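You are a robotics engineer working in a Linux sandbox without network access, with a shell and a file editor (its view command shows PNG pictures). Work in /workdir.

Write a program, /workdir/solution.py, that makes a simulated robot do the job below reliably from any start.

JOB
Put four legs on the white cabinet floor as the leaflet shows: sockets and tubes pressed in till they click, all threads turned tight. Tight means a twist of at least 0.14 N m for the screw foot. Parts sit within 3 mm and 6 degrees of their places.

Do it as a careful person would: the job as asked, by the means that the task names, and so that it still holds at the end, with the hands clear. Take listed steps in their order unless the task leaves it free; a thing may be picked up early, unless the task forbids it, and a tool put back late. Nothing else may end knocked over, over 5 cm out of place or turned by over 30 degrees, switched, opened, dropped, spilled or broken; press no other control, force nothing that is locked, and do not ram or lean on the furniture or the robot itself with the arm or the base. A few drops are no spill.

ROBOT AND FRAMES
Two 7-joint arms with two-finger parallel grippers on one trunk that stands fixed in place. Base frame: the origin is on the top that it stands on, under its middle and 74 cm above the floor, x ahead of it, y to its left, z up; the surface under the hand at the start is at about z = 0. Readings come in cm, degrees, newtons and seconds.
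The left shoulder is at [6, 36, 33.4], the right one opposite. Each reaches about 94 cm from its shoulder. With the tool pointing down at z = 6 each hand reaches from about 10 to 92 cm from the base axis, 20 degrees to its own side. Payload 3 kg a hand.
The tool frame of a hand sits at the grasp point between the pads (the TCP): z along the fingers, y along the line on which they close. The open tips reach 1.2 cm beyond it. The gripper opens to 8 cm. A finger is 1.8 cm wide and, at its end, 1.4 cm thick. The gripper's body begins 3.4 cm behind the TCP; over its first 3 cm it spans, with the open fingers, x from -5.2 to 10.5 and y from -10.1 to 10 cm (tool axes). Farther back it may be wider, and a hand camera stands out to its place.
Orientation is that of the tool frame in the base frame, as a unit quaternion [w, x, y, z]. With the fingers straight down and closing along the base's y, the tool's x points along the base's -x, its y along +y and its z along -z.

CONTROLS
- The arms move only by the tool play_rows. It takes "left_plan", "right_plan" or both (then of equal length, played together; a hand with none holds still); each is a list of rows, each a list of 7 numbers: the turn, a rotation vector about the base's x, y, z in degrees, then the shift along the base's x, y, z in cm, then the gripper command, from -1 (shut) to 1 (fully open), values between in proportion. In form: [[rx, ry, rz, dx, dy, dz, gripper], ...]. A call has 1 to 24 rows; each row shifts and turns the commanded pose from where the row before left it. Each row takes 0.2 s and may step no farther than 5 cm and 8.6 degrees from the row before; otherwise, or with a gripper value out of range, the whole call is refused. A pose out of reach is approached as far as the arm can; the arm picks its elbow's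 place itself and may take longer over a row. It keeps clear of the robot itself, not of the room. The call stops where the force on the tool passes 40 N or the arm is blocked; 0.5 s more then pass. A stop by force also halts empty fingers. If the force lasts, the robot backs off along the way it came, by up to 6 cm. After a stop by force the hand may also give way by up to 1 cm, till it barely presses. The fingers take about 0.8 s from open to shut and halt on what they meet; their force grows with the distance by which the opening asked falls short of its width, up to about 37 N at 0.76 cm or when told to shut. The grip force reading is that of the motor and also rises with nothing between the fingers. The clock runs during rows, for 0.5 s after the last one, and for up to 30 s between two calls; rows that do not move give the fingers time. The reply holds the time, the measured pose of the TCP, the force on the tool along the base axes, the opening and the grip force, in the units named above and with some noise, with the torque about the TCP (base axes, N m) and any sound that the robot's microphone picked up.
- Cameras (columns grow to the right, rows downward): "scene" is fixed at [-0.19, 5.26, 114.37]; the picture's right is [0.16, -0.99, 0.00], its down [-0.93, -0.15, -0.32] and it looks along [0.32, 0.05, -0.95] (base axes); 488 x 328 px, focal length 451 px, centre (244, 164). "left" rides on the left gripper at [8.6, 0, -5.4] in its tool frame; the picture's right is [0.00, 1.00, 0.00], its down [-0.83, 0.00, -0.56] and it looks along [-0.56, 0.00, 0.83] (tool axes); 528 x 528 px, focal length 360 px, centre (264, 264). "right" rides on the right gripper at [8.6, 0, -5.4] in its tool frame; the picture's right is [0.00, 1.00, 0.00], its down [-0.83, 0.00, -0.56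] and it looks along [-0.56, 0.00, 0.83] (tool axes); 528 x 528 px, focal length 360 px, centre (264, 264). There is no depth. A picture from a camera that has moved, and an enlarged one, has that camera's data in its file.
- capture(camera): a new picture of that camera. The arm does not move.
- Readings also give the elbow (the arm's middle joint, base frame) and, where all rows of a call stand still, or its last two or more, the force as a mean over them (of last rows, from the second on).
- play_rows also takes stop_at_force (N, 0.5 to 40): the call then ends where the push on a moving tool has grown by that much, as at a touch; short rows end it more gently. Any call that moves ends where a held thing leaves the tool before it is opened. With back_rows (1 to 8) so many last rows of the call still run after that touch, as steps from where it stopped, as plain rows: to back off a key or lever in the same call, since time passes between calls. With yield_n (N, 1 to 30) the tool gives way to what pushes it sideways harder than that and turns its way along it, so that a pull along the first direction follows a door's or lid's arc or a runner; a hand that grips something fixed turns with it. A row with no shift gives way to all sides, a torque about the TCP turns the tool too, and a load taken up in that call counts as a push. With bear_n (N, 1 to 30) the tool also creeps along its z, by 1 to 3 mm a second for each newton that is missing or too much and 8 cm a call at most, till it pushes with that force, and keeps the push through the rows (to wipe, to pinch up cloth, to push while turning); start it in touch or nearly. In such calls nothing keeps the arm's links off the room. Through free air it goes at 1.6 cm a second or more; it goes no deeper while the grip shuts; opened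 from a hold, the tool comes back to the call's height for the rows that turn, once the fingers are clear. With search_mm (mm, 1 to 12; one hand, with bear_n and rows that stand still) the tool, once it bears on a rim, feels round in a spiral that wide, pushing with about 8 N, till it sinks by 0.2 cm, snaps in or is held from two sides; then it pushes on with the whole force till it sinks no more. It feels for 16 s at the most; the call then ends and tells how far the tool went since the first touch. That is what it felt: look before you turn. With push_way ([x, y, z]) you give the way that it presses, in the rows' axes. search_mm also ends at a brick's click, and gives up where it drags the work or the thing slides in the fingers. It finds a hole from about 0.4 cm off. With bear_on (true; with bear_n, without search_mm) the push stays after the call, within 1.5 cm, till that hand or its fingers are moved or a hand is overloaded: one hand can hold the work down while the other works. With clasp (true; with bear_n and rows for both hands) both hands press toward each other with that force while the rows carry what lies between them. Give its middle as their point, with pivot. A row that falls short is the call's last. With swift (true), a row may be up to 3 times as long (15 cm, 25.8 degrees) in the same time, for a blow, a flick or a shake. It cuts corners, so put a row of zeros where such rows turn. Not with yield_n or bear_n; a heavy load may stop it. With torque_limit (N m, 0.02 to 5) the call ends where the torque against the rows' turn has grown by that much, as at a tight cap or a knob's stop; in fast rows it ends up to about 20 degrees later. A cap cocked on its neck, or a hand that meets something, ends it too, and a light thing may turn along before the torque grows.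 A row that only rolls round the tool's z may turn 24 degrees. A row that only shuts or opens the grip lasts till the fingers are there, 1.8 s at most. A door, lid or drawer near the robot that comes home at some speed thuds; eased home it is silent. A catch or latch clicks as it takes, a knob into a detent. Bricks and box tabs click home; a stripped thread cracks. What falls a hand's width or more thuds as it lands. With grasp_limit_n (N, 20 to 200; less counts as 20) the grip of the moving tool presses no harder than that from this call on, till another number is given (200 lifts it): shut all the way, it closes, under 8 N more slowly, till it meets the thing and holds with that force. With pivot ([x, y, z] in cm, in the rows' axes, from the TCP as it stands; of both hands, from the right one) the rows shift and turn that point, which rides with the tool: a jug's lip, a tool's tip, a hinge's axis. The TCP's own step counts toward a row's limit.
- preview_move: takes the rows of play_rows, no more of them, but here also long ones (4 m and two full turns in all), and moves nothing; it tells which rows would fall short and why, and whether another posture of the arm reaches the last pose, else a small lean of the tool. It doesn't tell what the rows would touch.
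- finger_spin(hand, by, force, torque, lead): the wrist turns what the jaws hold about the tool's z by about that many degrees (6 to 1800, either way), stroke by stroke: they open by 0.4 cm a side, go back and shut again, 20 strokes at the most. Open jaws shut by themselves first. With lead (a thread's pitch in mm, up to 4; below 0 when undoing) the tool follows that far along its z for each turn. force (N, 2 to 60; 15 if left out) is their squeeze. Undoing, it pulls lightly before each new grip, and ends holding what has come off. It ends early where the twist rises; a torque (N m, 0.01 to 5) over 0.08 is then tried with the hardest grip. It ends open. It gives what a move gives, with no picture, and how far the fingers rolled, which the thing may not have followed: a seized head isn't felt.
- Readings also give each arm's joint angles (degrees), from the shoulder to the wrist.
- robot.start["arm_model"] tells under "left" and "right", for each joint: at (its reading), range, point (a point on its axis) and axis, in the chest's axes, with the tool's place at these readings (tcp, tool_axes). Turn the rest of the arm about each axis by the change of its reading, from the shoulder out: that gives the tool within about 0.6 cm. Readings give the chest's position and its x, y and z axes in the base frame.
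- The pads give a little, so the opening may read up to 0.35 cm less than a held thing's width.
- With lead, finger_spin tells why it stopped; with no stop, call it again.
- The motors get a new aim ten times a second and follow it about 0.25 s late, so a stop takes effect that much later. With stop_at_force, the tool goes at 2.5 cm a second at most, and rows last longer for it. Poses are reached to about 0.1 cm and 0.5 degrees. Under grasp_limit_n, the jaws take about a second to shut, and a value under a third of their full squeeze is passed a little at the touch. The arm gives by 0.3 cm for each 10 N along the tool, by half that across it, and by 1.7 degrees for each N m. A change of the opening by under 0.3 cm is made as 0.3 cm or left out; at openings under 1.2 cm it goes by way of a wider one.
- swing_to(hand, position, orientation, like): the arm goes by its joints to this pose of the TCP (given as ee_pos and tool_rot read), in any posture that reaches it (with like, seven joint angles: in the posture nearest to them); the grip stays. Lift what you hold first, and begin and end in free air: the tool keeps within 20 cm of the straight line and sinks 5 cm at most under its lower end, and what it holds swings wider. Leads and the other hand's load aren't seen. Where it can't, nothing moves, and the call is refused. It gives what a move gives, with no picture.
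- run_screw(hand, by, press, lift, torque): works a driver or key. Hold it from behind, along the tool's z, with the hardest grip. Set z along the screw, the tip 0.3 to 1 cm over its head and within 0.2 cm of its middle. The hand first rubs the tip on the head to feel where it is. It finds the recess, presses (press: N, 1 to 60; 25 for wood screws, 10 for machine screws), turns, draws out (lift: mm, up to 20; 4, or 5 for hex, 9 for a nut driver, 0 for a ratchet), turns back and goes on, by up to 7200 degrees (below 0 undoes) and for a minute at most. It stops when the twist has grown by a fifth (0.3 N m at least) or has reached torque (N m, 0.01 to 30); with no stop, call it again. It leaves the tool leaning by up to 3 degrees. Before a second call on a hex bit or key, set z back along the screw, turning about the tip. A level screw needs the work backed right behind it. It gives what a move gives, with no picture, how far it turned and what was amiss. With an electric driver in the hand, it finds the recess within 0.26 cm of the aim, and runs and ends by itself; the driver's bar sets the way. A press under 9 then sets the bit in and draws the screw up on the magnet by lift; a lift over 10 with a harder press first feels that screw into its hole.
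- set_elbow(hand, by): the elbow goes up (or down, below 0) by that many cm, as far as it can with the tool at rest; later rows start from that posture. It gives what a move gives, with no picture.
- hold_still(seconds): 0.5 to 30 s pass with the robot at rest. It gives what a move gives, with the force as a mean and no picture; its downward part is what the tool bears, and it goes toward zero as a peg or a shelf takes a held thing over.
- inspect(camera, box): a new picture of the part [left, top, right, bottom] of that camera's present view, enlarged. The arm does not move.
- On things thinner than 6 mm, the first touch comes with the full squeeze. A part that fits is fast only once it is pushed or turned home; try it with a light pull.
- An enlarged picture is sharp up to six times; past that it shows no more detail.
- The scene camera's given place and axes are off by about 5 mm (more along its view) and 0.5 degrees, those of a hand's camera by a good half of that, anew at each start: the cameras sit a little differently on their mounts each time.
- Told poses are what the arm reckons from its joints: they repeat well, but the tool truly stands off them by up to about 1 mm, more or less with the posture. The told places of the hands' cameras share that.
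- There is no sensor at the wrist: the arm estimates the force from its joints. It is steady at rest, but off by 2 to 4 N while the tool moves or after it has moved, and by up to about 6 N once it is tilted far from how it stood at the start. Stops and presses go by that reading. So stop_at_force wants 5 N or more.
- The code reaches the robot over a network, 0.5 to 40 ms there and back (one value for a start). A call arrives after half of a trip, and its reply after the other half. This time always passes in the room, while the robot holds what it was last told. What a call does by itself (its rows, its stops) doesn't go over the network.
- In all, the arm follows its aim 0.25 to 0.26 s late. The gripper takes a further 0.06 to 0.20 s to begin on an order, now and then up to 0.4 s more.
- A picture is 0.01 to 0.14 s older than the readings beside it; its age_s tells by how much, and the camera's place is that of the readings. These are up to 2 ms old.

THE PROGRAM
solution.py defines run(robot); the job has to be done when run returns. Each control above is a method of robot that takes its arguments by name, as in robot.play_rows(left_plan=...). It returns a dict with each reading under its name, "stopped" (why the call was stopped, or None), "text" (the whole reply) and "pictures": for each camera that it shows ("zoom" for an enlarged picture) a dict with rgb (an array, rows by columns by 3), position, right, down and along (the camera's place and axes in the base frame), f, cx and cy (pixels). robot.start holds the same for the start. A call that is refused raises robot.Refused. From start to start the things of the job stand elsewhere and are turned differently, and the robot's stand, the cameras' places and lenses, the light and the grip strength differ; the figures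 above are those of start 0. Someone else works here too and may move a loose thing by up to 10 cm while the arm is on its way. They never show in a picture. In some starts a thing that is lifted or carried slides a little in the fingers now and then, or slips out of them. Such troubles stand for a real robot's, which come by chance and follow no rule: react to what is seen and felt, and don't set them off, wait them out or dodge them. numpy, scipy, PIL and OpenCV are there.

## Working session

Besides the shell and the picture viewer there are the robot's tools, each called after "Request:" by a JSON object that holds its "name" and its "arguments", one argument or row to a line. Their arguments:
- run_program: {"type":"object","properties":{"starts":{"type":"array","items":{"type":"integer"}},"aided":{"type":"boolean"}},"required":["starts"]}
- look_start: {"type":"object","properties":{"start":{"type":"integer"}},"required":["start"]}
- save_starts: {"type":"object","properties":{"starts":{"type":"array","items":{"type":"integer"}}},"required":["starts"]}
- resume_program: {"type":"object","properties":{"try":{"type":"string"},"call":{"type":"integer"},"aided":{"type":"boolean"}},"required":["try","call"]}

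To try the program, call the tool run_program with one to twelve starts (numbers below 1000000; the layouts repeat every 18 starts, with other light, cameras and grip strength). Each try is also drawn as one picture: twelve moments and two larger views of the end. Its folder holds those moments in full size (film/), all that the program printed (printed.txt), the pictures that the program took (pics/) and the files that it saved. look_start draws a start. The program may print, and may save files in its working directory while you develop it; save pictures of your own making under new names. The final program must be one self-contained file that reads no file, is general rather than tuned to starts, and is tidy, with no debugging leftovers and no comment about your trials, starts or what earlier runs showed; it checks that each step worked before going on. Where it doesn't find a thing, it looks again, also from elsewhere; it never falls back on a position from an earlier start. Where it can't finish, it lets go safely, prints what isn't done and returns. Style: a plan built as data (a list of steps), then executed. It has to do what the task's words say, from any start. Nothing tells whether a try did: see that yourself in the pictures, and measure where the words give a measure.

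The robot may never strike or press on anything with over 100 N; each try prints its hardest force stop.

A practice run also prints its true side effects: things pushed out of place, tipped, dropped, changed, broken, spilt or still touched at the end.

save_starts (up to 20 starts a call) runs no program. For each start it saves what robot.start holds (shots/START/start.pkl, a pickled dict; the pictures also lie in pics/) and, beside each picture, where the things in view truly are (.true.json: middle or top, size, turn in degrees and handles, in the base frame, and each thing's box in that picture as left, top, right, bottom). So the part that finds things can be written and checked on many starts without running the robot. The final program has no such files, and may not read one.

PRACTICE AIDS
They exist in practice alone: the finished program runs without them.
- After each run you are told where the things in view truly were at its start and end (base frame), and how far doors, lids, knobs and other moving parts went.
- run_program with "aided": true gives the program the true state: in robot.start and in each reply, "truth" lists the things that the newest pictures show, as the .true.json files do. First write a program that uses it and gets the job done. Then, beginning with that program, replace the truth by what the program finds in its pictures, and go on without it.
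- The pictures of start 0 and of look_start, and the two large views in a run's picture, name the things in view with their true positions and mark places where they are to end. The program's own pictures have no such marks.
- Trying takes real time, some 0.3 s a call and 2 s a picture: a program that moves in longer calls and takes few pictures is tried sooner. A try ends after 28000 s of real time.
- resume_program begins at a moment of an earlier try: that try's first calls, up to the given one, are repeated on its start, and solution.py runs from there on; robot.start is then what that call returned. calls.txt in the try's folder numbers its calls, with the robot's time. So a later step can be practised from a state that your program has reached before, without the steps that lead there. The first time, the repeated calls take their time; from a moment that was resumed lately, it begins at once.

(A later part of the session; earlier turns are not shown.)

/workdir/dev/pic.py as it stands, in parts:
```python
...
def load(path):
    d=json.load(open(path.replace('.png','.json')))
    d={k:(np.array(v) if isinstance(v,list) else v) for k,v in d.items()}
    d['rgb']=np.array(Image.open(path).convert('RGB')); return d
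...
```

```bash
cd /workdir && cat src/i_skills.py; cat dev/trace.py dev/replay.py mont.py mkresume.py t_324.py
```

```text
# --------------------------------------------------------------------------------------------
# Taking a part and putting it down
# --------------------------------------------------------------------------------------------

AWKWARD = 9.0       # a grasp that costs more is weighed against laying the part down anew
DOUBTFUL = 13.0     # one that costs still more, against a skewed grasp and against a shove
DETOUR = 5.0        # what it costs if the part has to be taken up once more
SKEWS = (-40, -20, 20, 40)


def choose_grasp(space, parts, kind, places):
    """The best way to bring one of some parts to its place, or else into the open, or None."""
    def straight(arm, part):
        return part.kind is kind and plan_grasp(space, arm, part, places)

    def aside(arm, part, skews=(0,)):
        return plan_grasp(space, arm, part, *resting_places(space, arm, part), skews, False)

    def askew(arm, part):
        return part.kind is TUBE and aside(arm, part, SKEWS)

    best = None
    for plan, good_enough in ((straight, AWKWARD), (aside, DOUBTFUL), (askew, DOUBTFUL),
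                              (functools.partial(plan_shove, space), np.inf)):
        grasps = [best, *itertools.starmap(plan, itertools.product(space.arms, parts))]
        best = min(filter(None, grasps), default=None,
                   key=lambda grasp: grasp.cost + DETOUR * (not grasp.fitting))
        if best and best.cost < good_enough:
            break
    return best


def next_grasp(space, kind, places):
    """A grasp on what lies on the place, else on a part of the kind, else on what hems one in."""
    def within(gap, where, shape):
        points = place_points(where, shape.points)
        return [part for part in space.loose() if clearance(part.solids(), points).min() < gap]

    spare = len(LEGS) - len(space.fitted([kind]))
    wanted = sorted(space.loose([kind]), key=lambda part: -part.quality)[:spare]
    if not wanted:
        raise Setback(f'no {kind.name} was found')
    first = within(1.0, places[0], kind) or wanted
    for parts in (first, within(3.5, first[0].pose, first[0].kind)):
        grasp = choose_grasp(space, parts, kind, places)
        if grasp:
            return grasp
    raise Setback(f'no {kind.name} lies so that it can be grasped')


def reach_for(space, kind, places):
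    """Choose a part, make sure of how it lies, and bring an open hand before it."""
    grasp = next_grasp(space, kind, places)
    part, views = grasp.part, look_closely(space, grasp.arm, grasp.part)
    recognise(space, part, views)
    for _ in range(3):
        grasp = choose_grasp(space, [part], kind, places)
        if not grasp:
            break
        space.travel(grasp.arm, grasp.posture)
        grasp.arm.open_to(8)
        views = views[-2:] + [take_view(space, grasp.arm)]
        if recognise(space, part, views):
            return grasp
    raise Setback(f'no grasp was found for the {part.kind.name} as it lies')


def shove(space, grasp):
    """Push a part into the open with shut fingers, and see where it has gone."""
    arm, start = grasp.arm, grasp.part.pose @ grasp.tool
    space.misses.append(start)
    arm.open_to(0)
    if not arm.move(start, stop_at_force=10):
        arm.move(shifted(start, grasp.stroke), pace=0.3, stop_at_force=10)
    arm.move(backed_off(arm.tool, STAND_OFF))
    arm.open_to(8)
    survey(space)


def draw_back(arm, opening):
    """Open the fingers and draw them back along themselves."""
    arm.open_to(opening)
    arm.load = None
    arm.move(backed_off(arm.tool, STAND_OFF))


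def pick_up(space, grasp):
    arm, part = grasp.arm, grasp.part
    goal = part.pose @ grasp.tool
    arm.move(backed_off(goal, STAND_OFF - 1))
    arm.open_to(grasp.opening)
    if not arm.move(goal, stop_at_force=10):
        arm.settle_at(goal, within=0.08)
    if arm.is_at(goal, 0.5):
        arm.open_to(0)
    if abs(arm.opening - grasp.width) > 0.45:
        space.misses.append(goal)
        draw_back(arm, grasp.opening)
        raise Setback(f'the fingers did not close on the {part.kind.name} as planned')
    arm.load, arm.hold, arm.gripped = part, grasp.hold, grasp.hold
    arm.move(shifted(arm.tool, LIFT * UP), stop_at_force=20)
    if arm.is_empty():
        space.misses.append(goal)
    arm.check_load()
    # What is held far from its middle may droop, and the way has to allow for that.
    if length((part.middle - arm.tool[:3, 3])[:2]) > 2:
        look_at_load(space, arm)


def carry(space, arm, targets, costs=0.0):
    """Bring the load above the best of some poses, and give that pose."""
    for _ in range(4):
        found = plan_release(space, arm, arm.load, arm.hold, arm.opening, targets, costs)
        if not found:
            break
        space.travel(arm, found[2])
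        if look_at_load(space, arm) < 0.7:
            return found[1]
    raise Setback(f'the {arm.load.kind.name} cannot be put down as it is held')


def holding_at(arm, target, height):
    """The tool's pose that has the load some cm above a pose."""
    return shifted(target, height * UP) @ np.linalg.inv(arm.hold)


def lay_aside(space, arm):
    """Lay the load down where there is room all round it."""
    target = carry(space, arm, *resting_places(space, arm, arm.load))
    arm.move(holding_at(arm, target, 1.5))
    arm.move(holding_at(arm, target, -0.3), pace=0.2, stop_at_force=5)
    arm.check_load()
    arm.load.layings += 1
    draw_back(arm, arm.opening + LET_GO)


# --------------------------------------------------------------------------------------------
# Fitting a part
# --------------------------------------------------------------------------------------------

def offsets_from(places, where):
    """How far a pose is aside of a place and above it, and turned against the nearest one."""
    shift = (where[:3, 3] - places[0, :3, 3]) @ places[0, :3, :3]
    tilted = angle_between(where[:3, 2], places[0, :3, 2])
    turned = length(difference(places, where)[1]).min()
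    return length(shift[:2]), shift[2], tilted if len(places) > 2 else turned


def stands_in(places, part, leeway=1.0):
    """Whether a part has gone into its place, be it fast or not."""
    _, above, turned = offsets_from(places, part.pose)
    aside = offsets_from(places, pose(part.tip))[0]
    return above < part.kind.entry - 0.3 and max(aside / 0.6, -above / 0.6, turned / 14) < leeway


def clicks(space):
    """How many more joints have clicked home than popped open during the present step."""
    heard = ' '.join(space.sounds)
    return heard.count('snap') + heard.count('click') - heard.count('pop')


def push_in(arm, places, target):
    """Lower the load, feel for the hole if it meets a rim, and push it straight in."""
    part, kind = arm.load, arm.load.kind
    arm.move(holding_at(arm, target, kind.loose - 0.3), pace=0.25, stop_at_force=6)
    arm.check_load()
    if offsets_from(places, part.pose)[1] > 0.55 * kind.entry:
        arm.play(np.zeros((3, 6)), bear_n=10, search_mm=4, push_way=[0, 0, -1])
        arm.check_load()
    # A tilted part would bind, so it is set upright over the spot that its tip has found.
    found = shifted(target, (part.tip - target[:3, 3]) * [1, 1, 0])
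    arm.move(holding_at(arm, found, offsets_from(places, part.pose)[1]))
    if stands_in(places, part):
        arm.move(holding_at(arm, found, kind.loose - 1.7), pace=0.12, stop_at_force=kind.push)
    arm.check_load()


def put_in(space, arm, places):
    """Put the load into its place, and push it home if it will go.

    What may have gone in part of the way is let go: if it binds, a pull would lift the floor.
    """
    part, kind, target = arm.load, arm.load.kind, carry(space, arm, places)
    for _ in range(3):
        arm.move(holding_at(arm, target, kind.entry + 0.8))
        if look_at_load(space, arm) < 0.2:
            break
    arm.settle_at(holding_at(arm, target, kind.entry + 0.6))
    push_in(arm, places, target)
    part.fitted, space.vain_presses = kind.snaps and clicks(space) > 0, 0
    if not part.fitted:
        with contextlib.suppress(Setback):
            look_at_load(space, arm)
        if not stands_in(places, part, leeway=2):
            arm.move(shifted(arm.tool, (kind.entry + 2) * UP))
            raise Setback(f'the {kind.name} did not go into its place')
    draw_back(arm, arm.opening + LET_GO)
    part.pose = shifted(target, 0 if part.fitted else kind.loose * UP)
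    return part


def stand_over(space, part, places):
    """Bring a hand, fingers down, above a part that stands in its place, and look at it."""
    top = places[0, :3, 3] + (part.kind.loose + part.kind.points[:, 2].max()) * UP
    tools = pose(top + (STAND_OFF - 1) * UP, tool_rotation(SPINS[::3]))
    for arm in sorted(space.arms, key=lambda arm: -arm.chain.side * top[1]):
        found = space.best_posture(arm, tools, onward=[shifted(tools, -STAND_OFF * UP)])
        if found:
            break
    else:
        raise Setback(f'no hand can be brought over the {part.kind.name}')
    space.travel(arm, found[2][0])
    arm.open_to(8)
    check_in_place(space, part, places, [take_view(space, arm)])
    return arm


def in_line(place, height, tool):
    """The tool's pose some cm up a place's axis, fingers down it, rolled about as it is now."""
    axis = place[:3, 2]
    return pose(place[:3, 3] + height * axis, frame_from(-axis, tool[:3, 0])[:, [1, 2, 0]])


def check_in_place(space, part, places, views):
    part.pose, part.quality = fit(part, views, space.things(but=part), STANDING_DOUBT, by_colour=0)
    if part.quality < BORNE_OUT or not stands_in(places, part):
        raise Setback(f'the {part.kind.name} was not seen standing in its place')


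def press_home(space, part, places):
    """Press on a part's rim with the fingertips, harder each time, till the leg has clicked."""
    arm = stand_over(space, part, places)
    radius, rim = part.kind.mouths[0]
    above = in_line(places[0], rim + 3.5, arm.tool)
    arm.open_to(2 * radius - 0.7)
    for pace in (0.12, 0.25, 0.4):
        arm.settle_at(above, within=0.08)
        arm.move(backed_off(above, -3), pace=0.3, stop_at_force=6)
        arm.move(backed_off(arm.tool, -2.4), pace=pace, stop_at_force=40)
        arm.move(above)
        if home := clicks(space) >= int(part.kind.snaps):
            break
    arm.move(backed_off(above, 4))
    if not home:
        space.vain_presses += part.kind.snaps
        raise Setback(f'the press on the {part.kind.name} brought no click')


def turn_down(arm):
    """Turn what stands between the jaws for a turn and a half; tell whether it has come tight."""
    reply = arm.call('finger_spin', hand=arm.name, by=540, lead=10 * THREAD_PITCH,
                     torque=TIGHTENING_TORQUE)
    return 'rose to the torque' in reply['text']


def screw_tight(space, part, places):
    """Turn a foot down by its head till the twist rises, and see that it is right down.

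    The elbow wanders as the wrist works, so the arm takes its stand anew between rounds.
    """
    width, _, head, _ = part.kind.grips[0]
    for _ in range(5):
        arm = stand_over(space, part, places)
        above = np.clip(offsets_from(places, part.pose)[1], 0, part.kind.loose)
        goal = in_line(places[0], head + PAD_MIDDLE + above, arm.tool)
        arm.open_to(width + 2)
        if not arm.move(goal, stop_at_force=10):
            arm.settle_at(goal)
        tight = arm.is_at(goal) and turn_down(arm)
        part.pose = shifted(part.pose, np.clip((arm.tool - goal)[2, 3], -above, 0) * UP)
        draw_back(arm, width + 2.5)
        if tight:
            break
    check_in_place(space, part, places, [take_view(space, arm)])
    if not tight or offsets_from(places, part.pose)[1] > 0.45:
        raise Setback('the foot has not been turned right down and tight')
    if clicks(space) < 0:
        press_home(space, part, places)


def fit_part(space, kind, leg, fasten):
    """Bring a part of some kind to a leg, unless one stands there already, and make it fast.

    One that stands there but has twice been pressed in vain is taken out and put in anew.
    """
    places = homes(space, kind, leg)
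    standing = [part for part in space.loose([kind]) if stands_in(places, part)]
    part = standing[0] if standing and space.vain_presses < 2 else None
    for _ in range(0 if part else 6):
        grasp = reach_for(space, kind, places)
        if grasp.stroke is not None:
            shove(space, grasp)
            continue
        pick_up(space, grasp)
        if grasp.fitting:
            part = put_in(space, grasp.arm, places)
            break
        lay_aside(space, grasp.arm)
    if not part:
        raise Setback(f'no {kind.name} came to lie so that it can be fitted')
    if not part.fitted:
        fasten(space, part, places)
        turned = length(difference(places, part.pose)[1])
        part.pose, part.fitted = places[np.argmin(turned)], True
import pickle, time, sys, traceback, faulthandler
faulthandler.enable(open('fault.txt','w'))
np.set_printoptions(suppress=True,precision=2,linewidth=200)
T={'t':0,'views':[],'n':0,'truth':[],'f':None,'depth':0}
def log(*a):
    if T['f'] is None: T['f']=open('log.txt','w')
    print('%6.1f %s'%(T['t'],' '*T['depth']),*a,file=T['f'],flush=True)
def pd(p): return '%s %s t%d q%.2f'%(p.kind.name,p.middle,round(tilt_of(p.pose)),p.quality)
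def td(p):
    ts=[t for t in T['truth'] if t['name'].endswith(p.kind.name)]
    if not ts: return ''
    t=min(ts,key=lambda t:np.linalg.norm(p.middle-t['centre']))
    return 'err %s tilt %.1f/%s'%(p.middle-t['centre'],tilt_of(p.pose),t['tilt'])
def gd(g):
    if not g: return '-'
    if g.stroke is not None: return '%s %s SHOVE c%.1f by %s from %s'%(g.arm.name,pd(g.part),g.cost,g.stroke,(g.part.pose@g.tool)[:3,3]-g.part.middle)
    W=g.part.pose@g.tool; G=np.linalg.inv(g.hold); k=np.hypot(*G[:2,3])/max(np.hypot(*G[:2,2]),1e-6) if np.hypot(*G[:2,2])>0.01 else .3
    return '%s %s %s c%.1f w%.1f z%.1f s%.1f p%d slant%d o%.1f'%(g.arm.name,pd(g.part),'fit' if g.fitting else 'ASIDE',g.cost,g.width,G[2,3]+k*G[2,2],k-.3,round(angle_between(G[:3,2],-UP)*np.sign(G[2,0]+1e-6)),round(angle_between(W[:3,2],-UP)),g.opening)
_call=Arm.call
def call(self,control,**k):
    r=_call(self,control,**k); T['t']=r.get('time',T['t']); T['n']+=1
    ex=[l for l in r.get('text','').splitlines() if l.startswith(('heard','stopped','fingers','strokes')) or 'since' in l]
    opts={a:b for a,b in k.items() if a not in('left_plan','right_plan','hand','position','orientation','like','seconds')}
    if control=='finger_spin': log('spin',self.name,self.joints.round(),self.tool[2,3].round(2),[l[:110] for l in r['text'].splitlines() if 'roll' in l][:1])
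    elif ex or r.get('stopped'):
        log('.',control[:6],list(opts.values())[:2],self.tool[:3,3],'F',np.array(r[self.name+'_ft_force']),'o%.2f'%self.opening,[e.replace('the force on the tool changed by as much as was asked','felt').replace('tool went since the first touch','went').split(';')[0][:70] for e in ex] or r.get('stopped') or '')
    return r
Arm.call=call
_sw=Arm.swing
def swing(self,q):
    q0=self.joints; ok=_sw(self,q); T['n']+=ok
    if not ok: log('REFUSED',q0.round(),q.round())
    elif self.chain.apart(self.joints,q)>9: log('OFF POSTURE',self.joints.round(),q.round())
    return ok
Arm.swing=swing
def snapshot(space):
    S=lambda s:s and (s.pose,s.half,s.rounding)
    return dict(floor=space.floor,bench=S(space.bench),screen=S(space.screen),furniture=[S(s) for s in space.furniture],leaflet=[S(s) for s in space.leaflet],misses=list(space.misses),
        parts=[(p.kind.name,p.pose.copy(),p.fitted,p.quality) for p in space.parts],
        arms=[dict(joints=a.joints,tool=a.tool,opening=a.opening,camera_error=a.camera_error,white=a.white,hold=a.hold,gripped=a.gripped,grip=a.grip,load=space.parts.index(a.load) if a.load in space.parts else None) for a in space.arms])
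class Spy:
    def __init__(s,r): s.r=r
    def __getattr__(s,n): return getattr(s.r,n)
    def capture(s,**k):
        r=s.r.capture(**k); T['n']+=1; T['truth']=r.get('truth') or []; T['pic']={a:b for a,b in r['pictures'][k['camera']].items() if a!='rgb'}; return r
_take=take_view
def take_view(space,arm):
    v=_take(space,arm); v.k=len(T['views'])
    T['views'].append(dict(by=sys._getframe(1).f_code.co_name,arm=arm.name,pic=T['pic'],truth=T['truth'],state=snapshot(space),t=T['t'],n=T['n']))
    return v
def wrap(name,before=None,after=None):
    f=globals()[name]
    def g(*a,**k):
        if before: log(name,before(*a,**k))
        t0=time.process_time(); T['depth']+=1
        try: r=f(*a,**k)
        except Setback as e:
            if not hasattr(e,'told'): e.told=1; log('SETBACK in',name,':',e,'view',len(T['views'])-1,'call',T['n'])
            raise
        finally: T['depth']-=1
        if after: log(name,'->',after(r,*a,**k),'(%.1fs cpu)'%(time.process_time()-t0))
        return r
    globals()[name]=g
    for s in PLAN:
        if s.action is f: s.action=g
        s.arguments=tuple(g if x is f else x for x in s.arguments)
wrap('note_parts',after=lambda r,space,views:'views %s\n'%[v.k for v in views]+'\n'.join('            '+pd(p) for p in space.loose()))
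wrap('calibrate',after=lambda r,views,fl:(r[0][:3,3],len(r[1]),np.std(r[1]).round(2)))
wrap('next_grasp',after=lambda r,*a:gd(r))
wrap('recognise',after=lambda r,space,part,views:(r,[v.k for v in views],pd(part),td(part),'last %.2f'%fit(part,views[-1:],space.things(but=part),reaches=(0.2,))[1]))
wrap('reach_for')
_bf=best_fits
def best_fits(*a,**k):
    T['fits']=_bf(*a,**k); return T['fits']
_ff=follow_floor
def follow_floor(space,views):
    before=space.floor; _ff(space,views); P,q=T['fits'][0]; e=place_points(P-before,HOLES)
    log('FLOOR','MOVED'*(space.floor is not before),'q',np.array([q for _,q in T['fits']]),'xy %.2f z %.2f'%(length(e[:,:2]).max(),np.abs(e[:,2]).max()),'at',P[:3,3],'tilt %.1f'%tilt_of(P),'legs',place_points(P,LEG_PLACES).tolist() and ' '.join(map(str,place_points(P,LEG_PLACES))))
_mv=Arm.move
def move(self,goal,*a,**k):
    r=_mv(self,goal,*a,**k); who=sys._getframe(1).f_code.co_name
    if who=='ease': log('EASE',self.joints.round())
    elif not r and not self.is_at(goal,0.45): log('SHORT',who,self.name,difference(self.tool,goal)[0],self.joints.round())
    return r
Arm.move=move
_ot=Arm.open_to
def open_to(self,w):
    _ot(self,w)
    if w==0: log('shut o%.2f'%self.opening)
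Arm.open_to=open_to
wrap('pick_up',before=lambda space,g:gd(g),after=lambda r,space,g:'o%.2f'%g.arm.opening)
def lad(r,space,arm):
    T['views'][-1]['hold']=arm.hold
    v=T['last']; return 'SLID '*(arm.gripped is arm.hold)+'v%d moved %.2f hold %s axis %s q%.2f %s'%(len(T['views'])-1,r,arm.hold[:3,3],arm.hold[:3,2],fit(arm.load,[v],space.things(),reaches=(0.2,),by_colour=False)[1],td(arm.load))
_t2=take_view
def take_view(space,arm):
    T['last']=_t2(space,arm); T['views'][-1]['by']=sys._getframe(1).f_code.co_name; return T['last']
wrap('look_at_load',after=lad)
wrap('shove',before=lambda space,g:gd(g)); wrap('carry'); wrap('lay_aside',before=lambda *a:'',after=lambda r,*a:'')
_db=draw_back
def draw_back(arm,opening):
    if arm.load: log('let go',pd(arm.load),'tool',arm.tool[:3,3]); T['views'][-1].setdefault('letgo',[]).append((arm.tool,arm.hold))
    _db(arm,opening)
wrap('put_in',after=lambda r,*a:(r.fitted,pd(r)))
wrap('check_in_place',after=lambda r,space,part,places,views:([v.k for v in views],pd(part),np.array(offsets_from(places,part.pose)),td(part)))
wrap('press_home',before=lambda *a:''); wrap('screw_tight',before=lambda *a:'')
wrap('fit_part',before=lambda space,kind,leg,f:'======== %s %s call %d'%(kind.name,leg,T['n']))
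_of=offsets_from
def offsets_from(places,where):
    r=_of(places,where)
    if sys._getframe(1).f_code.co_name=='sits_right': log('final',where[:3,3],np.array(r),'q%.2f'%sys._getframe(1).f_locals['quality'])
    return r
wrap('check_leg',before=lambda *a:'',after=lambda *a:'ok'); wrap('survey',before=lambda *a:'')
wrap('take_bearings',after=lambda r,space:(space.bench.low,space.bench.high))
_run=run
def run(robot):
    try: _run(Spy(robot))
    except Exception: log(traceback.format_exc()); print(traceback.format_exc())
    finally:
        pickle.dump(dict(start={k:v for k,v in robot.start.items() if k!='pictures'},views=T['views']),open('trace.pkl','wb'))
import build,sys,pickle,glob,time,json; exec(build.lib()); exec(open('/workdir/dev/data.py').read())
class Run:
    def __init__(s,name):
        s.path=sorted(glob.glob('/workdir/runs/*'+name))[-1]; s.d=pickle.load(open(s.path+'/trace.pkl','rb')); s.views=s.d['views']
        s.pics=[f for f in sorted(glob.glob(s.path+'/pics/*.png'),key=lambda f:int(f.split('/')[-1].split('_')[0])) if not f.split('/')[-1].startswith('000_')][-len(s.views):]
    def space(s,k):
        st=s.views[k]['state']; r=Stub(); r.start=s.d['start']; w=Workspace(r); S=lambda v:v and Solid(*v)
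        w.floor=st['floor']; w.bench=S(st['bench']); w.screen=S(st['screen']); w.furniture=[S(v) for v in st['furniture']]; w.leaflet=[S(v) for v in st['leaflet']]; w.misses=list(st['misses'])
        w.parts=[Part([q for q in KINDS if q.name==n][0],P.copy(),f,q) for n,P,f,q in st['parts']]
        for a,e in zip(w.arms,st['arms']):
            for key in('joints','tool','opening','camera_error','white','hold','grip'): setattr(a,key,e[key])
            a.load=None if e['load'] is None else w.parts[e['load']]
        for a,e in zip(w.arms,st['arms']): a.gripped=e.get('gripped',e['hold'])
        return w
    def view(s,k,w=None,like=None):
        own=s.space(k); e=s.views[k]; a=own.arms[e['arm']=='right']; p=dict(e['pic']); p['rgb']=np.asarray(Image.open(s.pics[k]).convert('RGB'))
        v=View(p,a,own.other(a)); v.k=k; v.e=e; w=w or own; v.arm=w.arms[e['arm']=='right']
        if v.arm.white is not None: v.rate_pixels(w.floor,w.bench,w.leaflet)
        return w,v
    def truth(s,k,p):
        ts=[t for t in s.views[k]['truth'] if t['name'].endswith(p.kind.name)]
        return min(ts,key=lambda t:np.linalg.norm(p.middle-t['centre'])) if ts else None
def overlay(v,p,occ=(),crop=(84,168,444,528),z=1.4):
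    im=255*np.clip(v.rgb/255,0,1)**0.6; M=np.array([[z,0,-z*crop[0]],[0,z,-z*crop[1]]]); im=cv2.warpAffine(im,M,(int(z*(crop[2]-crop[0])),int(z*(crop[3]-crop[1]))),flags=cv2.INTER_CUBIC)
    o=Outline(p,v,list(occ))
    for q,out in zip(v.project(place_points(p.pose,o.points))*z+M[:,2],o.outer): cv2.circle(im,tuple(np.round(q*8).astype(int)),10,(255,0,0) if out else (0,255,255),-1,shift=3)
    cv2.putText(im,'v%d'%v.k,(4,16),0,0.6,(255,255,0),2)
    return im
import sys, cv2, numpy as np, glob
run=sys.argv[1]; cols=int(sys.argv[2]); w=int(sys.argv[3])
ims=[]
for n in sys.argv[4:]:
    f=glob.glob(f'runs/{run}/pics/{int(n):03d}_*.png')[0]
    im=cv2.resize(cv2.imread(f),(w,w),interpolation=cv2.INTER_AREA)
    cv2.putText(im,f.split('/')[-1][:-4],(4,16),0,0.55,(0,255,255),2); ims.append(im)
while len(ims)%cols: ims.append(0*ims[0])
cv2.imwrite('pics/m1.png',np.vstack([np.hstack(ims[i:i+cols]) for i in range(0,len(ims),cols)]))
"""mkresume.py body.py RUN:VIEW ... : solution.py that restores the state at a view and runs body(space)"""
import sys,pickle,base64,build,glob
body=sys.argv[1]; states=[]
for a in sys.argv[2:]:
    run,k=a.split(':'); d=pickle.load(open(sorted(glob.glob('runs/*'+run))[-1]+'/trace.pkl','rb')); v=d['views'][int(k)]
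    states.append(dict(start={a:d['start'][a] for a in('arm_model','chest position')},state=v['state'],t=v['t'])); print(run,'resume at call',v['n'],'t',v['t'])
blob=base64.b64encode(pickle.dumps(states)).decode()
src=build.lib()+'\nimport pickle,base64\nSTATES=pickle.loads(base64.b64decode(%r))\n'%blob+open('dev/resume.py').read()+open(body).read()+'''
def run(robot):
    body(restore(robot))
'''+open('dev/trace.py').read()
open('solution.py','w').write(src)
exec(open('dev/replay.py').read())
r=Run('060_start324'); n=next(k for k,v in enumerate(r.views) if v['state']['parts']); w=r.space(n)
vs=[r.view(k,w)[1] for k in range(1,n)]; ts=truths(vs)
xs,ys,_=np.transpose([w.bench.low,w.bench.high]); print(w.bench.low,w.bench.high)
t=min(ts,key=lambda t:np.linalg.norm(np.array(t['centre'])[:2]-[47.2,-27])); print(t)
c=np.array(t['centre'])
print([ (k,v.arm.name,v.eye.round(),bool(v.shows(c))) for k,v in enumerate(vs) if v.shows(c)])
g=[p for p in guesses(vs,xs,ys) if length(p.middle-c)<6]
for p in g:
    print(p.kind.name,p.middle.round(1),round(tilt_of(p.pose)),round(float(p.quality),2),end=' -> ')
    showing=sorted((v for v in vs if v.shows(p.middle)),key=lambda v:length(v.eye-p.middle))
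    for re in ((0.8,),(0.5,0.25)):
        p.pose,q=fit(p,showing[:4],w.furniture,reaches=re); print(p.middle.round(1),round(tilt_of(p.pose)),'q%.2f unrest %.2f'%(q,unrest(p,w.furniture)),end=' | ')
    print()
print([(p.kind.name,p.middle.round(1),round(float(p.quality),2)) for p in find_parts(vs,xs,ys,w.furniture)])
```

```bash
cd /workdir && python - <<'E'
import glob,json
L=[l.split() for l in open('runs/069_start290/calls.txt')]
pics=sorted(glob.glob('runs/069_start290/pics/*.png'),key=lambda f:int(f.split('/')[-1].split('_')[0]))
print(len(pics),pics[:6])
caps=[l for l in L if l[-1]=='capture']
print(len(caps))
pp=[f for f in pics if not f.split('/')[-1].startswith('000_')]
print(len(pp))
pp=pp[-len(caps):]
for c,f in zip(caps,pp):
    if 690<int(c[0])<1000:
        j=json.load(open(f[:-4]+'.json'))
        print(c[0],c[1],f.split('/')[-1],[round(x) for x in j.get('position',[])],[round(x,2) for x in j.get('along',[])])
print(j.keys())
E
```

```text
579 ['runs/069_start290/pics/000_scene.png', 'runs/069_start290/pics/000_left.png', 'runs/069_start290/pics/000_right.png', 'runs/069_start290/pics/008_left.png', 'runs/069_start290/pics/012_left.png', 'runs/069_start290/pics/015_left.png']
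576
576
695 1280.8 753_left.png [45, 14, 27] [-0.56, 0.0, -0.83]
705 1328.9 764_left.png [43, 18, 26] [-0.45, -0.32, -0.83]
709 1336.8 768_right.png [42, -44, 25] [0.3, 0.17, -0.94]
712 1339.9 771_right.png [57, -27, 21] [-0.31, -0.53, -0.79]
717 1345.8 776_right.png [48, -9, 50] [0.02, -0.02, -1.0]
720 1348.5 779_right.png [43, -28, 52] [0.11, -0.27, -0.96]
723 1351.0 782_right.png [51, -37, 49] [0.11, -0.17, -0.98]
726 1353.6 786_right.png [30, -25, 46] [0.01, -0.14, -0.99]
729 1356.9 789_right.png [16, -27, 52] [-0.02, -0.28, -0.96]
732 1359.6 792_right.png [19, -11, 51] [-0.09, 0.02, -1.0]
735 1363.2 795_right.png [25, 2, 29] [0.16, 0.0, -0.99]
738 1366.8 798_right.png [25, 2, 29] [0.15, 0.0, -0.99]
741 1369.7 801_right.png [17, -6, 27] [0.43, 0.28, -0.86]
746 1376.0 806_left.png [46, 11, 52] [0.06, 0.07, -1.0]
749 1379.4 809_left.png [44, 28, 49] [0.1, 0.34, -0.93]
752 1382.0 812_left.png [52, 41, 53] [0.1, 0.16, -0.98]
755 1385.9 815_left.png [31, 26, 44] [-0.01, 0.23, -0.97]
758 1388.4 818_left.png [21, 32, 48] [-0.12, 0.29, -0.95]
761 1391.0 821_left.png [17, 12, 49] [-0.05, 0.05, -1.0]
764 1394.4 824_left.png [25, 2, 29] [0.15, -0.0, -0.99]
767 1397.8 827_left.png [25, 2, 29] [0.15, 0.0, -0.99]
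770 1400.6 830_left.png [17, 10, 27] [0.43, -0.28, -0.86]
775 1425.1 836_right.png [42, -44, 25] [0.3, 0.17, -0.94]
778 1428.2 839_right.png [57, -27, 21] [-0.3, -0.53, -0.79]
782 1437.4 843_right.png [53, -10, 51] [-0.09, -0.0, -1.0]
785 1440.7 846_right.png [51, -22, 43] [-0.05, -0.42, -0.91]
788 1443.3 849_right.png [46, -31, 50] [0.19, -0.28, -0.94]
791 1445.9 852_right.png [35, -22, 42] [-0.11, -0.22, -0.97]
794 1448.4 855_right.png [18, -22, 48] [-0.08, -0.38, -0.92]
797 1451.1 858_right.png [23, -3, 51] [-0.15, -0.14, -0.98]
800 1455.9 861_right.png [25, 2, 29] [0.16, -0.0, -0.99]
803 1459.5 864_right.png [25, 2, 29] [0.15, 0.0, -0.99]
806 1462.4 867_right.png [17, -6, 27] [0.43, 0.28, -0.86]
811 1469.6 872_left.png [49, 18, 46] [-0.01, -0.08, -1.0]
814 1473.1 875_left.png [38, 37, 44] [0.23, 0.2, -0.95]
817 1475.7 878_left.png [48, 44, 56] [0.15, 0.11, -0.98]
820 1479.1 881_left.png [33, 28, 48] [-0.04, 0.17, -0.99]
823 1483.3 884_left.png [13, 30, 57] [0.02, 0.27, -0.96]
826 1486.1 887_left.png [21, 8, 51] [-0.12, 0.11, -0.99]
829 1489.3 890_left.png [25, 2, 29] [0.15, 0.0, -0.99]
832 1492.7 893_left.png [25, 2, 29] [0.15, -0.0, -0.99]
835 1495.5 896_left.png [17, 10, 27] [0.43, -0.28, -0.86]
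840 1522.0 902_right.png [42, -44, 24] [0.3, 0.17, -0.94]
843 1525.3 905_right.png [57, -27, 21] [-0.31, -0.53, -0.79]
847 1534.8 909_right.png [53, 0, 54] [-0.07, -0.19, -0.98]
850 1538.2 912_right.png [47, -34, 42] [0.04, -0.19, -0.98]
853 1541.2 915_right.png [51, -42, 45] [0.12, -0.09, -0.99]
856 1543.8 918_right.png [37, -30, 53] [-0.11, -0.04, -0.99]
859 1546.6 921_right.png [20, -24, 44] [-0.1, -0.38, -0.92]
862 1549.2 924_right.png [22, -17, 50] [-0.14, 0.14, -0.98]
865 1552.7 927_right.png [25, 2, 29] [0.15, 0.0, -0.99]
868 1556.3 930_right.png [25, 2, 29] [0.16, 0.0, -0.99]
871 1558.9 933_right.png [17, -6, 27] [0.43, 0.29, -0.86]
876 1567.0 938_left.png [43, 5, 59] [0.09, 0.15, -0.98]
879 1569.4 941_left.png [42, 28, 57] [0.11, 0.3, -0.95]
882 1572.1 944_left.png [50, 37, 49] [0.12, 0.25, -0.96]
885 1575.1 947_left.png [32, 30, 39] [-0.03, 0.15, -0.99]
888 1578.1 950_left.png [14, 30, 43] [0.01, 0.36, -0.93]
891 1580.7 953_left.png [24, 21, 55] [-0.17, -0.12, -0.98]
894 1584.1 956_left.png [25, 2, 29] [0.15, 0.0, -0.99]
897 1587.4 959_left.png [25, 2, 29] [0.15, 0.0, -0.99]
900 1591.0 962_left.png [17, 10, 27] [0.43, -0.29, -0.86]
905 1618.1 968_right.png [42, -44, 24] [0.3, 0.17, -0.94]
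908 1621.4 971_right.png [57, -27, 21] [-0.31, -0.53, -0.79]
911 1628.7 974_right.png [57, -27, 21] [-0.31, -0.53, -0.79]
914 1631.6 977_right.png [53, -47, 25] [-0.18, 0.3, -0.94]
918 1636.3 981_right.png [51, -40, 18] [-0.02, 0.0, -1.0]
928 1652.7 991_right.png [28, 6, 20] [-0.63, 0.64, -0.44]
931 1655.8 994_right.png [28, 6, 18] [-0.63, 0.63, -0.44]
940 1666.3 1003_right.png [28, 6, 15] [-0.63, 0.63, -0.45]
946 1675.3 1009_right.png [30, 14, 27] [-0.56, 0.0, -0.83]
958 1721.8 1022_right.png [13, 14, 27] [0.56, 0.0, -0.83]
970 1775.8 1034_right.png [13, 14, 27] [0.56, 0.0, -0.83]
980 1824.4 1045_right.png [15, 7, 26] [0.38, 0.43, -0.82]
983 1828.1 1048_right.png [45, -9, 48] [0.07, -0.03, -1.0]
986 1830.6 1051_right.png [44, -24, 48] [0.09, -0.34, -0.93]
989 1833.0 1054_right.png [48, -37, 53] [0.16, -0.16, -0.97]
992 1836.2 1057_right.png [29, -22, 46] [0.03, -0.22, -0.98]
995 1839.4 1060_right.png [16, -28, 51] [-0.02, -0.27, -0.96]
998 1842.3 1063_right.png [17, -6, 50] [-0.05, -0.08, -1.0]
dict_keys(['position', 'right', 'down', 'along', 'f', 'cx', 'cy', 'age_s'])
```

```bash
cd /workdir && python - <<'E'
L=[l.split() for l in open('runs/069_start290/calls.txt')]
m={'play_rows':'p','swing_to':'S','hold_still':'h','capture':'C','finger_spin':'F'}
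s=''
for i in range(690,1000,50):
    print(L[i][0],L[i][1],''.join(m.get(l[-1],'?') for l in L[i:i+50]))
E
ls runs/069_start290/film; ls shots | head -3; ls shots | wc -l
```

```text
691 1277.1 pSphCpppppFpphCSShCShCSSShCShCShCShCShCShCShCShCSh
741 1369.7 CSSShCShCShCShCShCShCShCShCShCSSShCShCSShCShCShCSh
791 1445.9 CShCShCShCShCShCSSShCShCShCShCShCShCShCShCShCSSShC
841 1524.2 ShCSShCShCShCShCShCShCShCShCShCSSShCShCShCShCShCSh
891 1580.7 CShCShCShCSSShCShCShCShCSphCppppppSShCphCppppppphC
941 1668.2 ppSphCpppppFppSphCpppppFppSphCpppppFpphCShCShCShCS
991 1836.2 hCShCShCShCShCShCSSShCShCShCShCShCShCShCShCShCShCS
00_0s.png
01_70s.png
02_152s.png
03_302s.png
04_583s.png
05_912s.png
06_1129s.png
07_1613s.png
08_2237s.png
09_2897s.png
10_3212s.png
11_3599s.png
0
1
10
129
```

```bash
cd /workdir && python - <<'E'
import glob,json
L=[l.split() for l in open('runs/069_start290/calls.txt')]
pics=sorted(glob.glob('runs/069_start290/pics/*.png'),key=lambda f:int(f.split('/')[-1].split('_')[0]))
caps=[l for l in L if l[-1]=='capture']
pp=[f for f in pics if not f.split('/')[-1].startswith('000_')]
for c,f in zip(caps,pp):
    j=json.load(open(f[:-4]+'.json'))
    p=j['position']
    if int(c[0])>1000 and p[2]<34 and not (abs(p[0]-25)<1.5 and abs(p[1]-2)<1.5) and not (abs(p[0]-17)<1 and abs(p[2]-27)<1):
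        import numpy as np
        a=np.array(j['along']); t=np.array(p)-a*(p[2]-2)/a[2]
        print(c[0],c[1],f.split('/')[-1],[round(x) for x in p],t.round())
E
```

```text
1377 2387.1 1447_right.png [41, -19, 26] [ 50. -19.   2.]
1382 2392.2 1452_right.png [50, -34, 22] [ 50. -18.   2.]
1444 2480.0 1514_right.png [41, -19, 26] [ 50. -19.   2.]
1449 2485.3 1520_right.png [50, -34, 22] [ 50. -18.   2.]
2069 3344.5 2145_left.png [33, 26, 29] [43. 26.  2.]
2072 3347.6 2148_left.png [49, 39, 25] [40. 23.  2.]
2076 3352.9 2152_left.png [37, 25, 19] [43. 27.  2.]
2085 3368.5 2161_left.png [19, -3, 27] [ 22. -11.   2.]
2088 3371.7 2164_left.png [19, -3, 24] [ 21. -10.   2.]
2097 3382.8 2174_left.png [19, -3, 22] [21. -9.  2.]
2106 3398.1 2183_right.png [13, -9, 27] [29. -9.  2.]
2118 3451.1 2195_right.png [13, -9, 27] [29. -9.  2.]
2130 3503.6 2207_right.png [13, -9, 27] [29. -9.  2.]
2140 3552.4 2217_right.png [15, -15, 26] [27. -4.  2.]
2143 3555.6 2220_right.png [21, -1, 25] [ 42. -13.   2.]
2147 3560.7 2225_right.png [36, -27, 25] [36. -3.  2.]
2152 3569.2 2230_left.png [45, 28, 25] [33.  8.  2.]
2156 3574.0 2234_left.png [36, -4, 25] [36. 20.  2.]
2159 3576.9 2237_left.png [30, -1, 25] [18. 19.  2.]
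2162 3580.4 2240_left.png [6, 5, 25] [27. 17.  2.]
2168 3589.7 2246_right.png [30, -24, 25] [18. -4.  2.]
2172 3595.2 2250_right.png [36, -1, 25] [ 15. -13.   2.]
```

View /workdir/runs/069_start290/film/08_2237s.png

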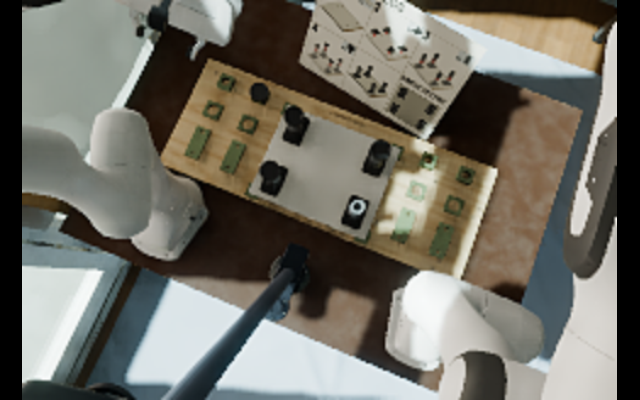

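```bash
cd /workdir && python mont.py 069_start290 3 420 806 809 812 2145 2148 2152
```

```text
(no output)
```

View /workdir/pics/m1.png

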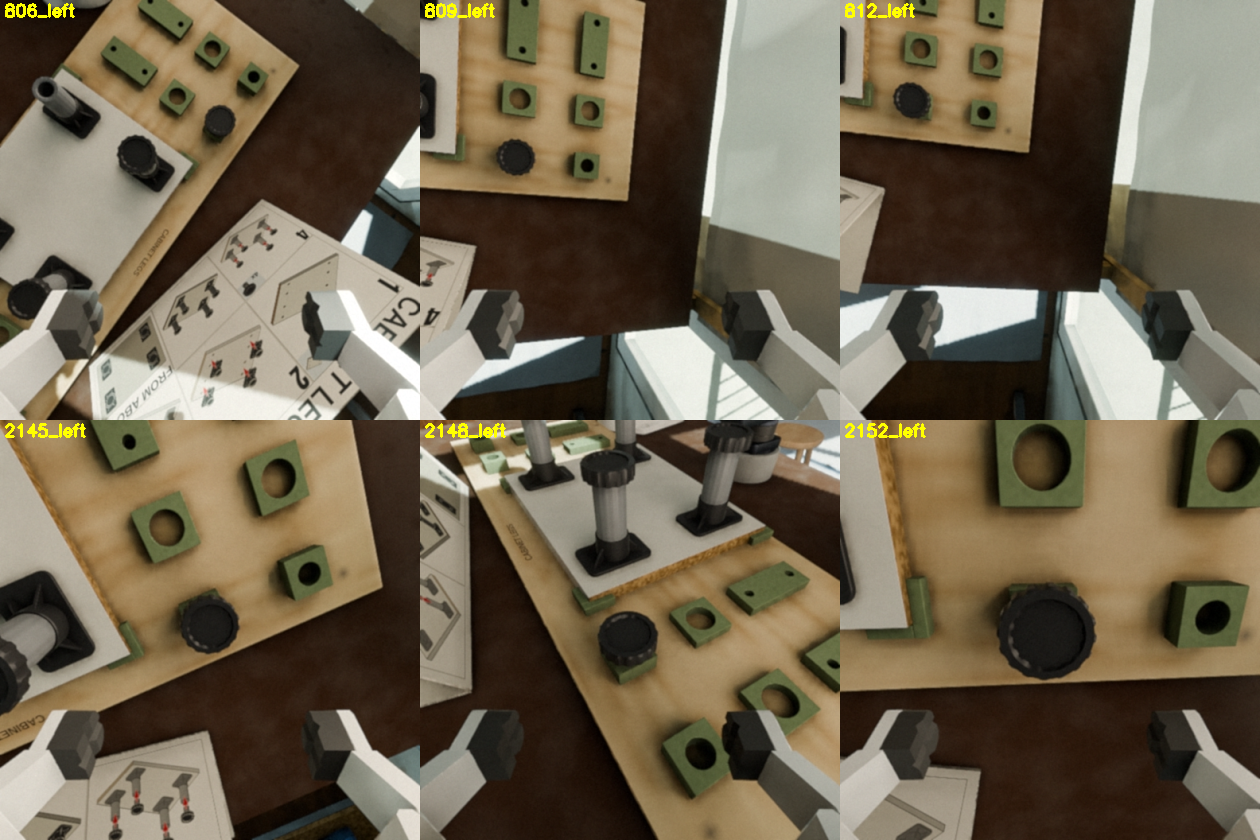

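```bash
cd /workdir && cat dev/data.py build.py; ls shots | tr '\n' ' '; cat runs/069_start290/pics/806_left.json
```

```text
import pickle, glob, time, sys
from PIL import Image
class Stub:
    class Refused(Exception): pass
def load(path):
    d=pickle.load(open(path,'rb')); r=Stub(); r.start=d['start']; w=Workspace(r); views=[]
    for e in d['log']:
        for a,q,T,o in zip(w.arms,e['joints'],e['tools'],e['openings']): a.joints,a.tool,a.opening=q,T,o
        a=w.arms[e['arm']=='right']; p=dict(e['picture']); p['rgb']=cv2.imdecode(p['rgb'],1)
        v=View(p,a,w.other(a)); v.e=e; v.tag=e['tag']; views.append(v)
    return w,views
def truths(views,name=None):
    out=[]
    for v in views:
        for t in v.e['truth'] or []:
            if (name in t['name'] if name else t['name'].split()[-1] in('socket','tube','foot')) and all(np.linalg.norm(np.subtract(t['centre'],u['centre']))>1.5 for u in out): out.append(t)
    return out
def save(ims,cols,name='pics/m1.png'):
    ims=[np.clip(i,0,255).astype(np.uint8) for i in ims]; ims=[i if i.ndim==3 else np.dstack([i]*3) for i in ims]
    while len(ims)%cols: ims.append(ims[0]*0)
    Image.fromarray(np.vstack([np.hstack(ims[i:i+cols]) for i in range(0,len(ims),cols)])).save(name)
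DATA=sorted(glob.glob('/workdir/runs/*/data.pkl'))
np.set_printoptions(suppress=True,precision=2,linewidth=170)
def prep(path,close=True):
    w,views=load(path)
    sv=[v for v in views if v.tag!='close']
    fl=find_floor(views[0]); fl,err=calibrate(sv,fl); w.floor=fl
    for arm in w.arms: arm.white=white_of([v for v in sv if v.arm is arm],fl)
    t0=time.time()
    for v in sv: v.rate_pixels(fl)
    t1=time.time(); w.leaflet=find_leaflet(sv,fl); t2=time.time()
    for v in sv: v.rate_pixels(fl,leaflet=w.leaflet)
    w.bench=find_bench(sv,fl)
    for v in (views if close else sv): v.rate_pixels(fl,w.bench,w.leaflet)
    w.furniture=[s.moved(fl) for s in [FLOOR,BOARD]+HOLDERS+BRACKETS]+w.leaflet; w.screen=screen_at(w.bench.high[1]+5.5)
    w.times=(t1-t0,t2-t1)
    return w,views
def terr(p,ts):
    t=min(ts,key=lambda t:np.linalg.norm(p.middle-t['centre']))
    return t,p.middle-t['centre'],tilt_of(p.pose)-t['tilt']
def draw(v,p,occ=(),size=None,z=3):
    c=v.project(p.middle); h=size or int(6.5*v.focal/np.linalg.norm(v.eye-p.middle)); z=330/(2*h)
    M=np.array([[z,0,165-z*c[0]],[0,z,165-z*c[1]]]); im=cv2.warpAffine(255*np.clip(v.rgb/255,0,1)**0.6,M,(330,330),flags=cv2.INTER_CUBIC)
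    o=Outline(p,v,list(occ))
    if len(o.points):
        px=v.project(place_points(p.pose,o.points))*z+M[:,2]
        for q,out in zip(px,o.outer): cv2.circle(im,tuple(np.round(q*8).astype(int)),8,(255,0,0) if out else (0,255,255),-1,shift=3)
    return im
def world(path):
    d=pickle.load(open('dev/worlds.pkl','rb'))[path]; r=Stub(); r.start=d['start']; w=Workspace(r); S=lambda v:Solid(v['pose'],v['half'],v['rounding'])
    w.floor=d['floor']; w.bench=S(d['bench']); w.screen=screen_at(w.bench.high[1]+5.5)
    w.furniture=[s.moved(w.floor) for s in [FLOOR,BOARD]+HOLDERS+BRACKETS]+[S(v) for v in d['leaflet']]
    w.parts=[Part([k for k in KINDS if k.name==n][0],P) for n,P in d['parts']]
    for p in w.parts: p.pose=grounded(p)
    for a in w.arms: a.joints=PARKED.copy(); a.tool=a.chain.forward(a.joints)[0]
    return w
def gdesc(g):
    if not g: return '-'
    T=g.part.pose@g.tool; G=np.linalg.inv(g.hold); k=np.hypot(*G[:2,3])/max(np.hypot(*G[:2,2]),1e-6) if np.hypot(*G[:2,2])>0.01 else .3
    return 'c%.1f z%.1f s%.1f p%d slant%d o%.1f'%(g.cost,G[2,3]+k*G[2,2],k-.3,round(angle_between(G[:3,2],-UP)*np.sign(G[2,0]+1e-6)),round(angle_between(T[:3,2],-UP)),g.opening)
import sys,glob
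def lib(): return ''.join(open(f).read() for f in sorted(glob.glob('/workdir/src/*.py')))
if __name__=='__main__':
    open('/workdir/solution.py','w').write(lib()+''.join('\n\n'+open(f).read() for f in sys.argv[1:]))
0 1 10 11 12 13 14 15 16 17 18 2 20 27 29 3 300 301 302 303 304 305 306 307 308 309 31 310 311 312 313 314 315 316 317 318 319 320 321 322 323 324 325 326 327 328 329 330 331 332 333 334 335 336 337 338 339 340 341 342 343 344 345 346 347 348 349 350 351 352 353 354 355 356 357 358 359 360 361 362 363 364 365 366 367 368 369 370 371 372 373 374 375 376 377 378 379 380 381 382 383 384 385 386 387 388 389 390 391 392 393 394 395 396 397 398 399 4 45 47 49 5 6 63 65 67 7 8 9 {"position": [45.91, 10.6, 51.57], "right": [0.8113, 0.5783, 0.0862], "down": [0.5818, -0.813, -0.0228], "along": [0.0568, 0.0687, -0.996], "f": 360.3, "cx": 264.0, "cy": 264.0, "age_s": 0.022}
```

Request:
{"name": "save_starts", "arguments": {
  "starts": [290]
}}

```text
shots/290: start.pkl, pics/000_scene.true.json, pics/000_right.true.json, pics/000_left.true.json
```

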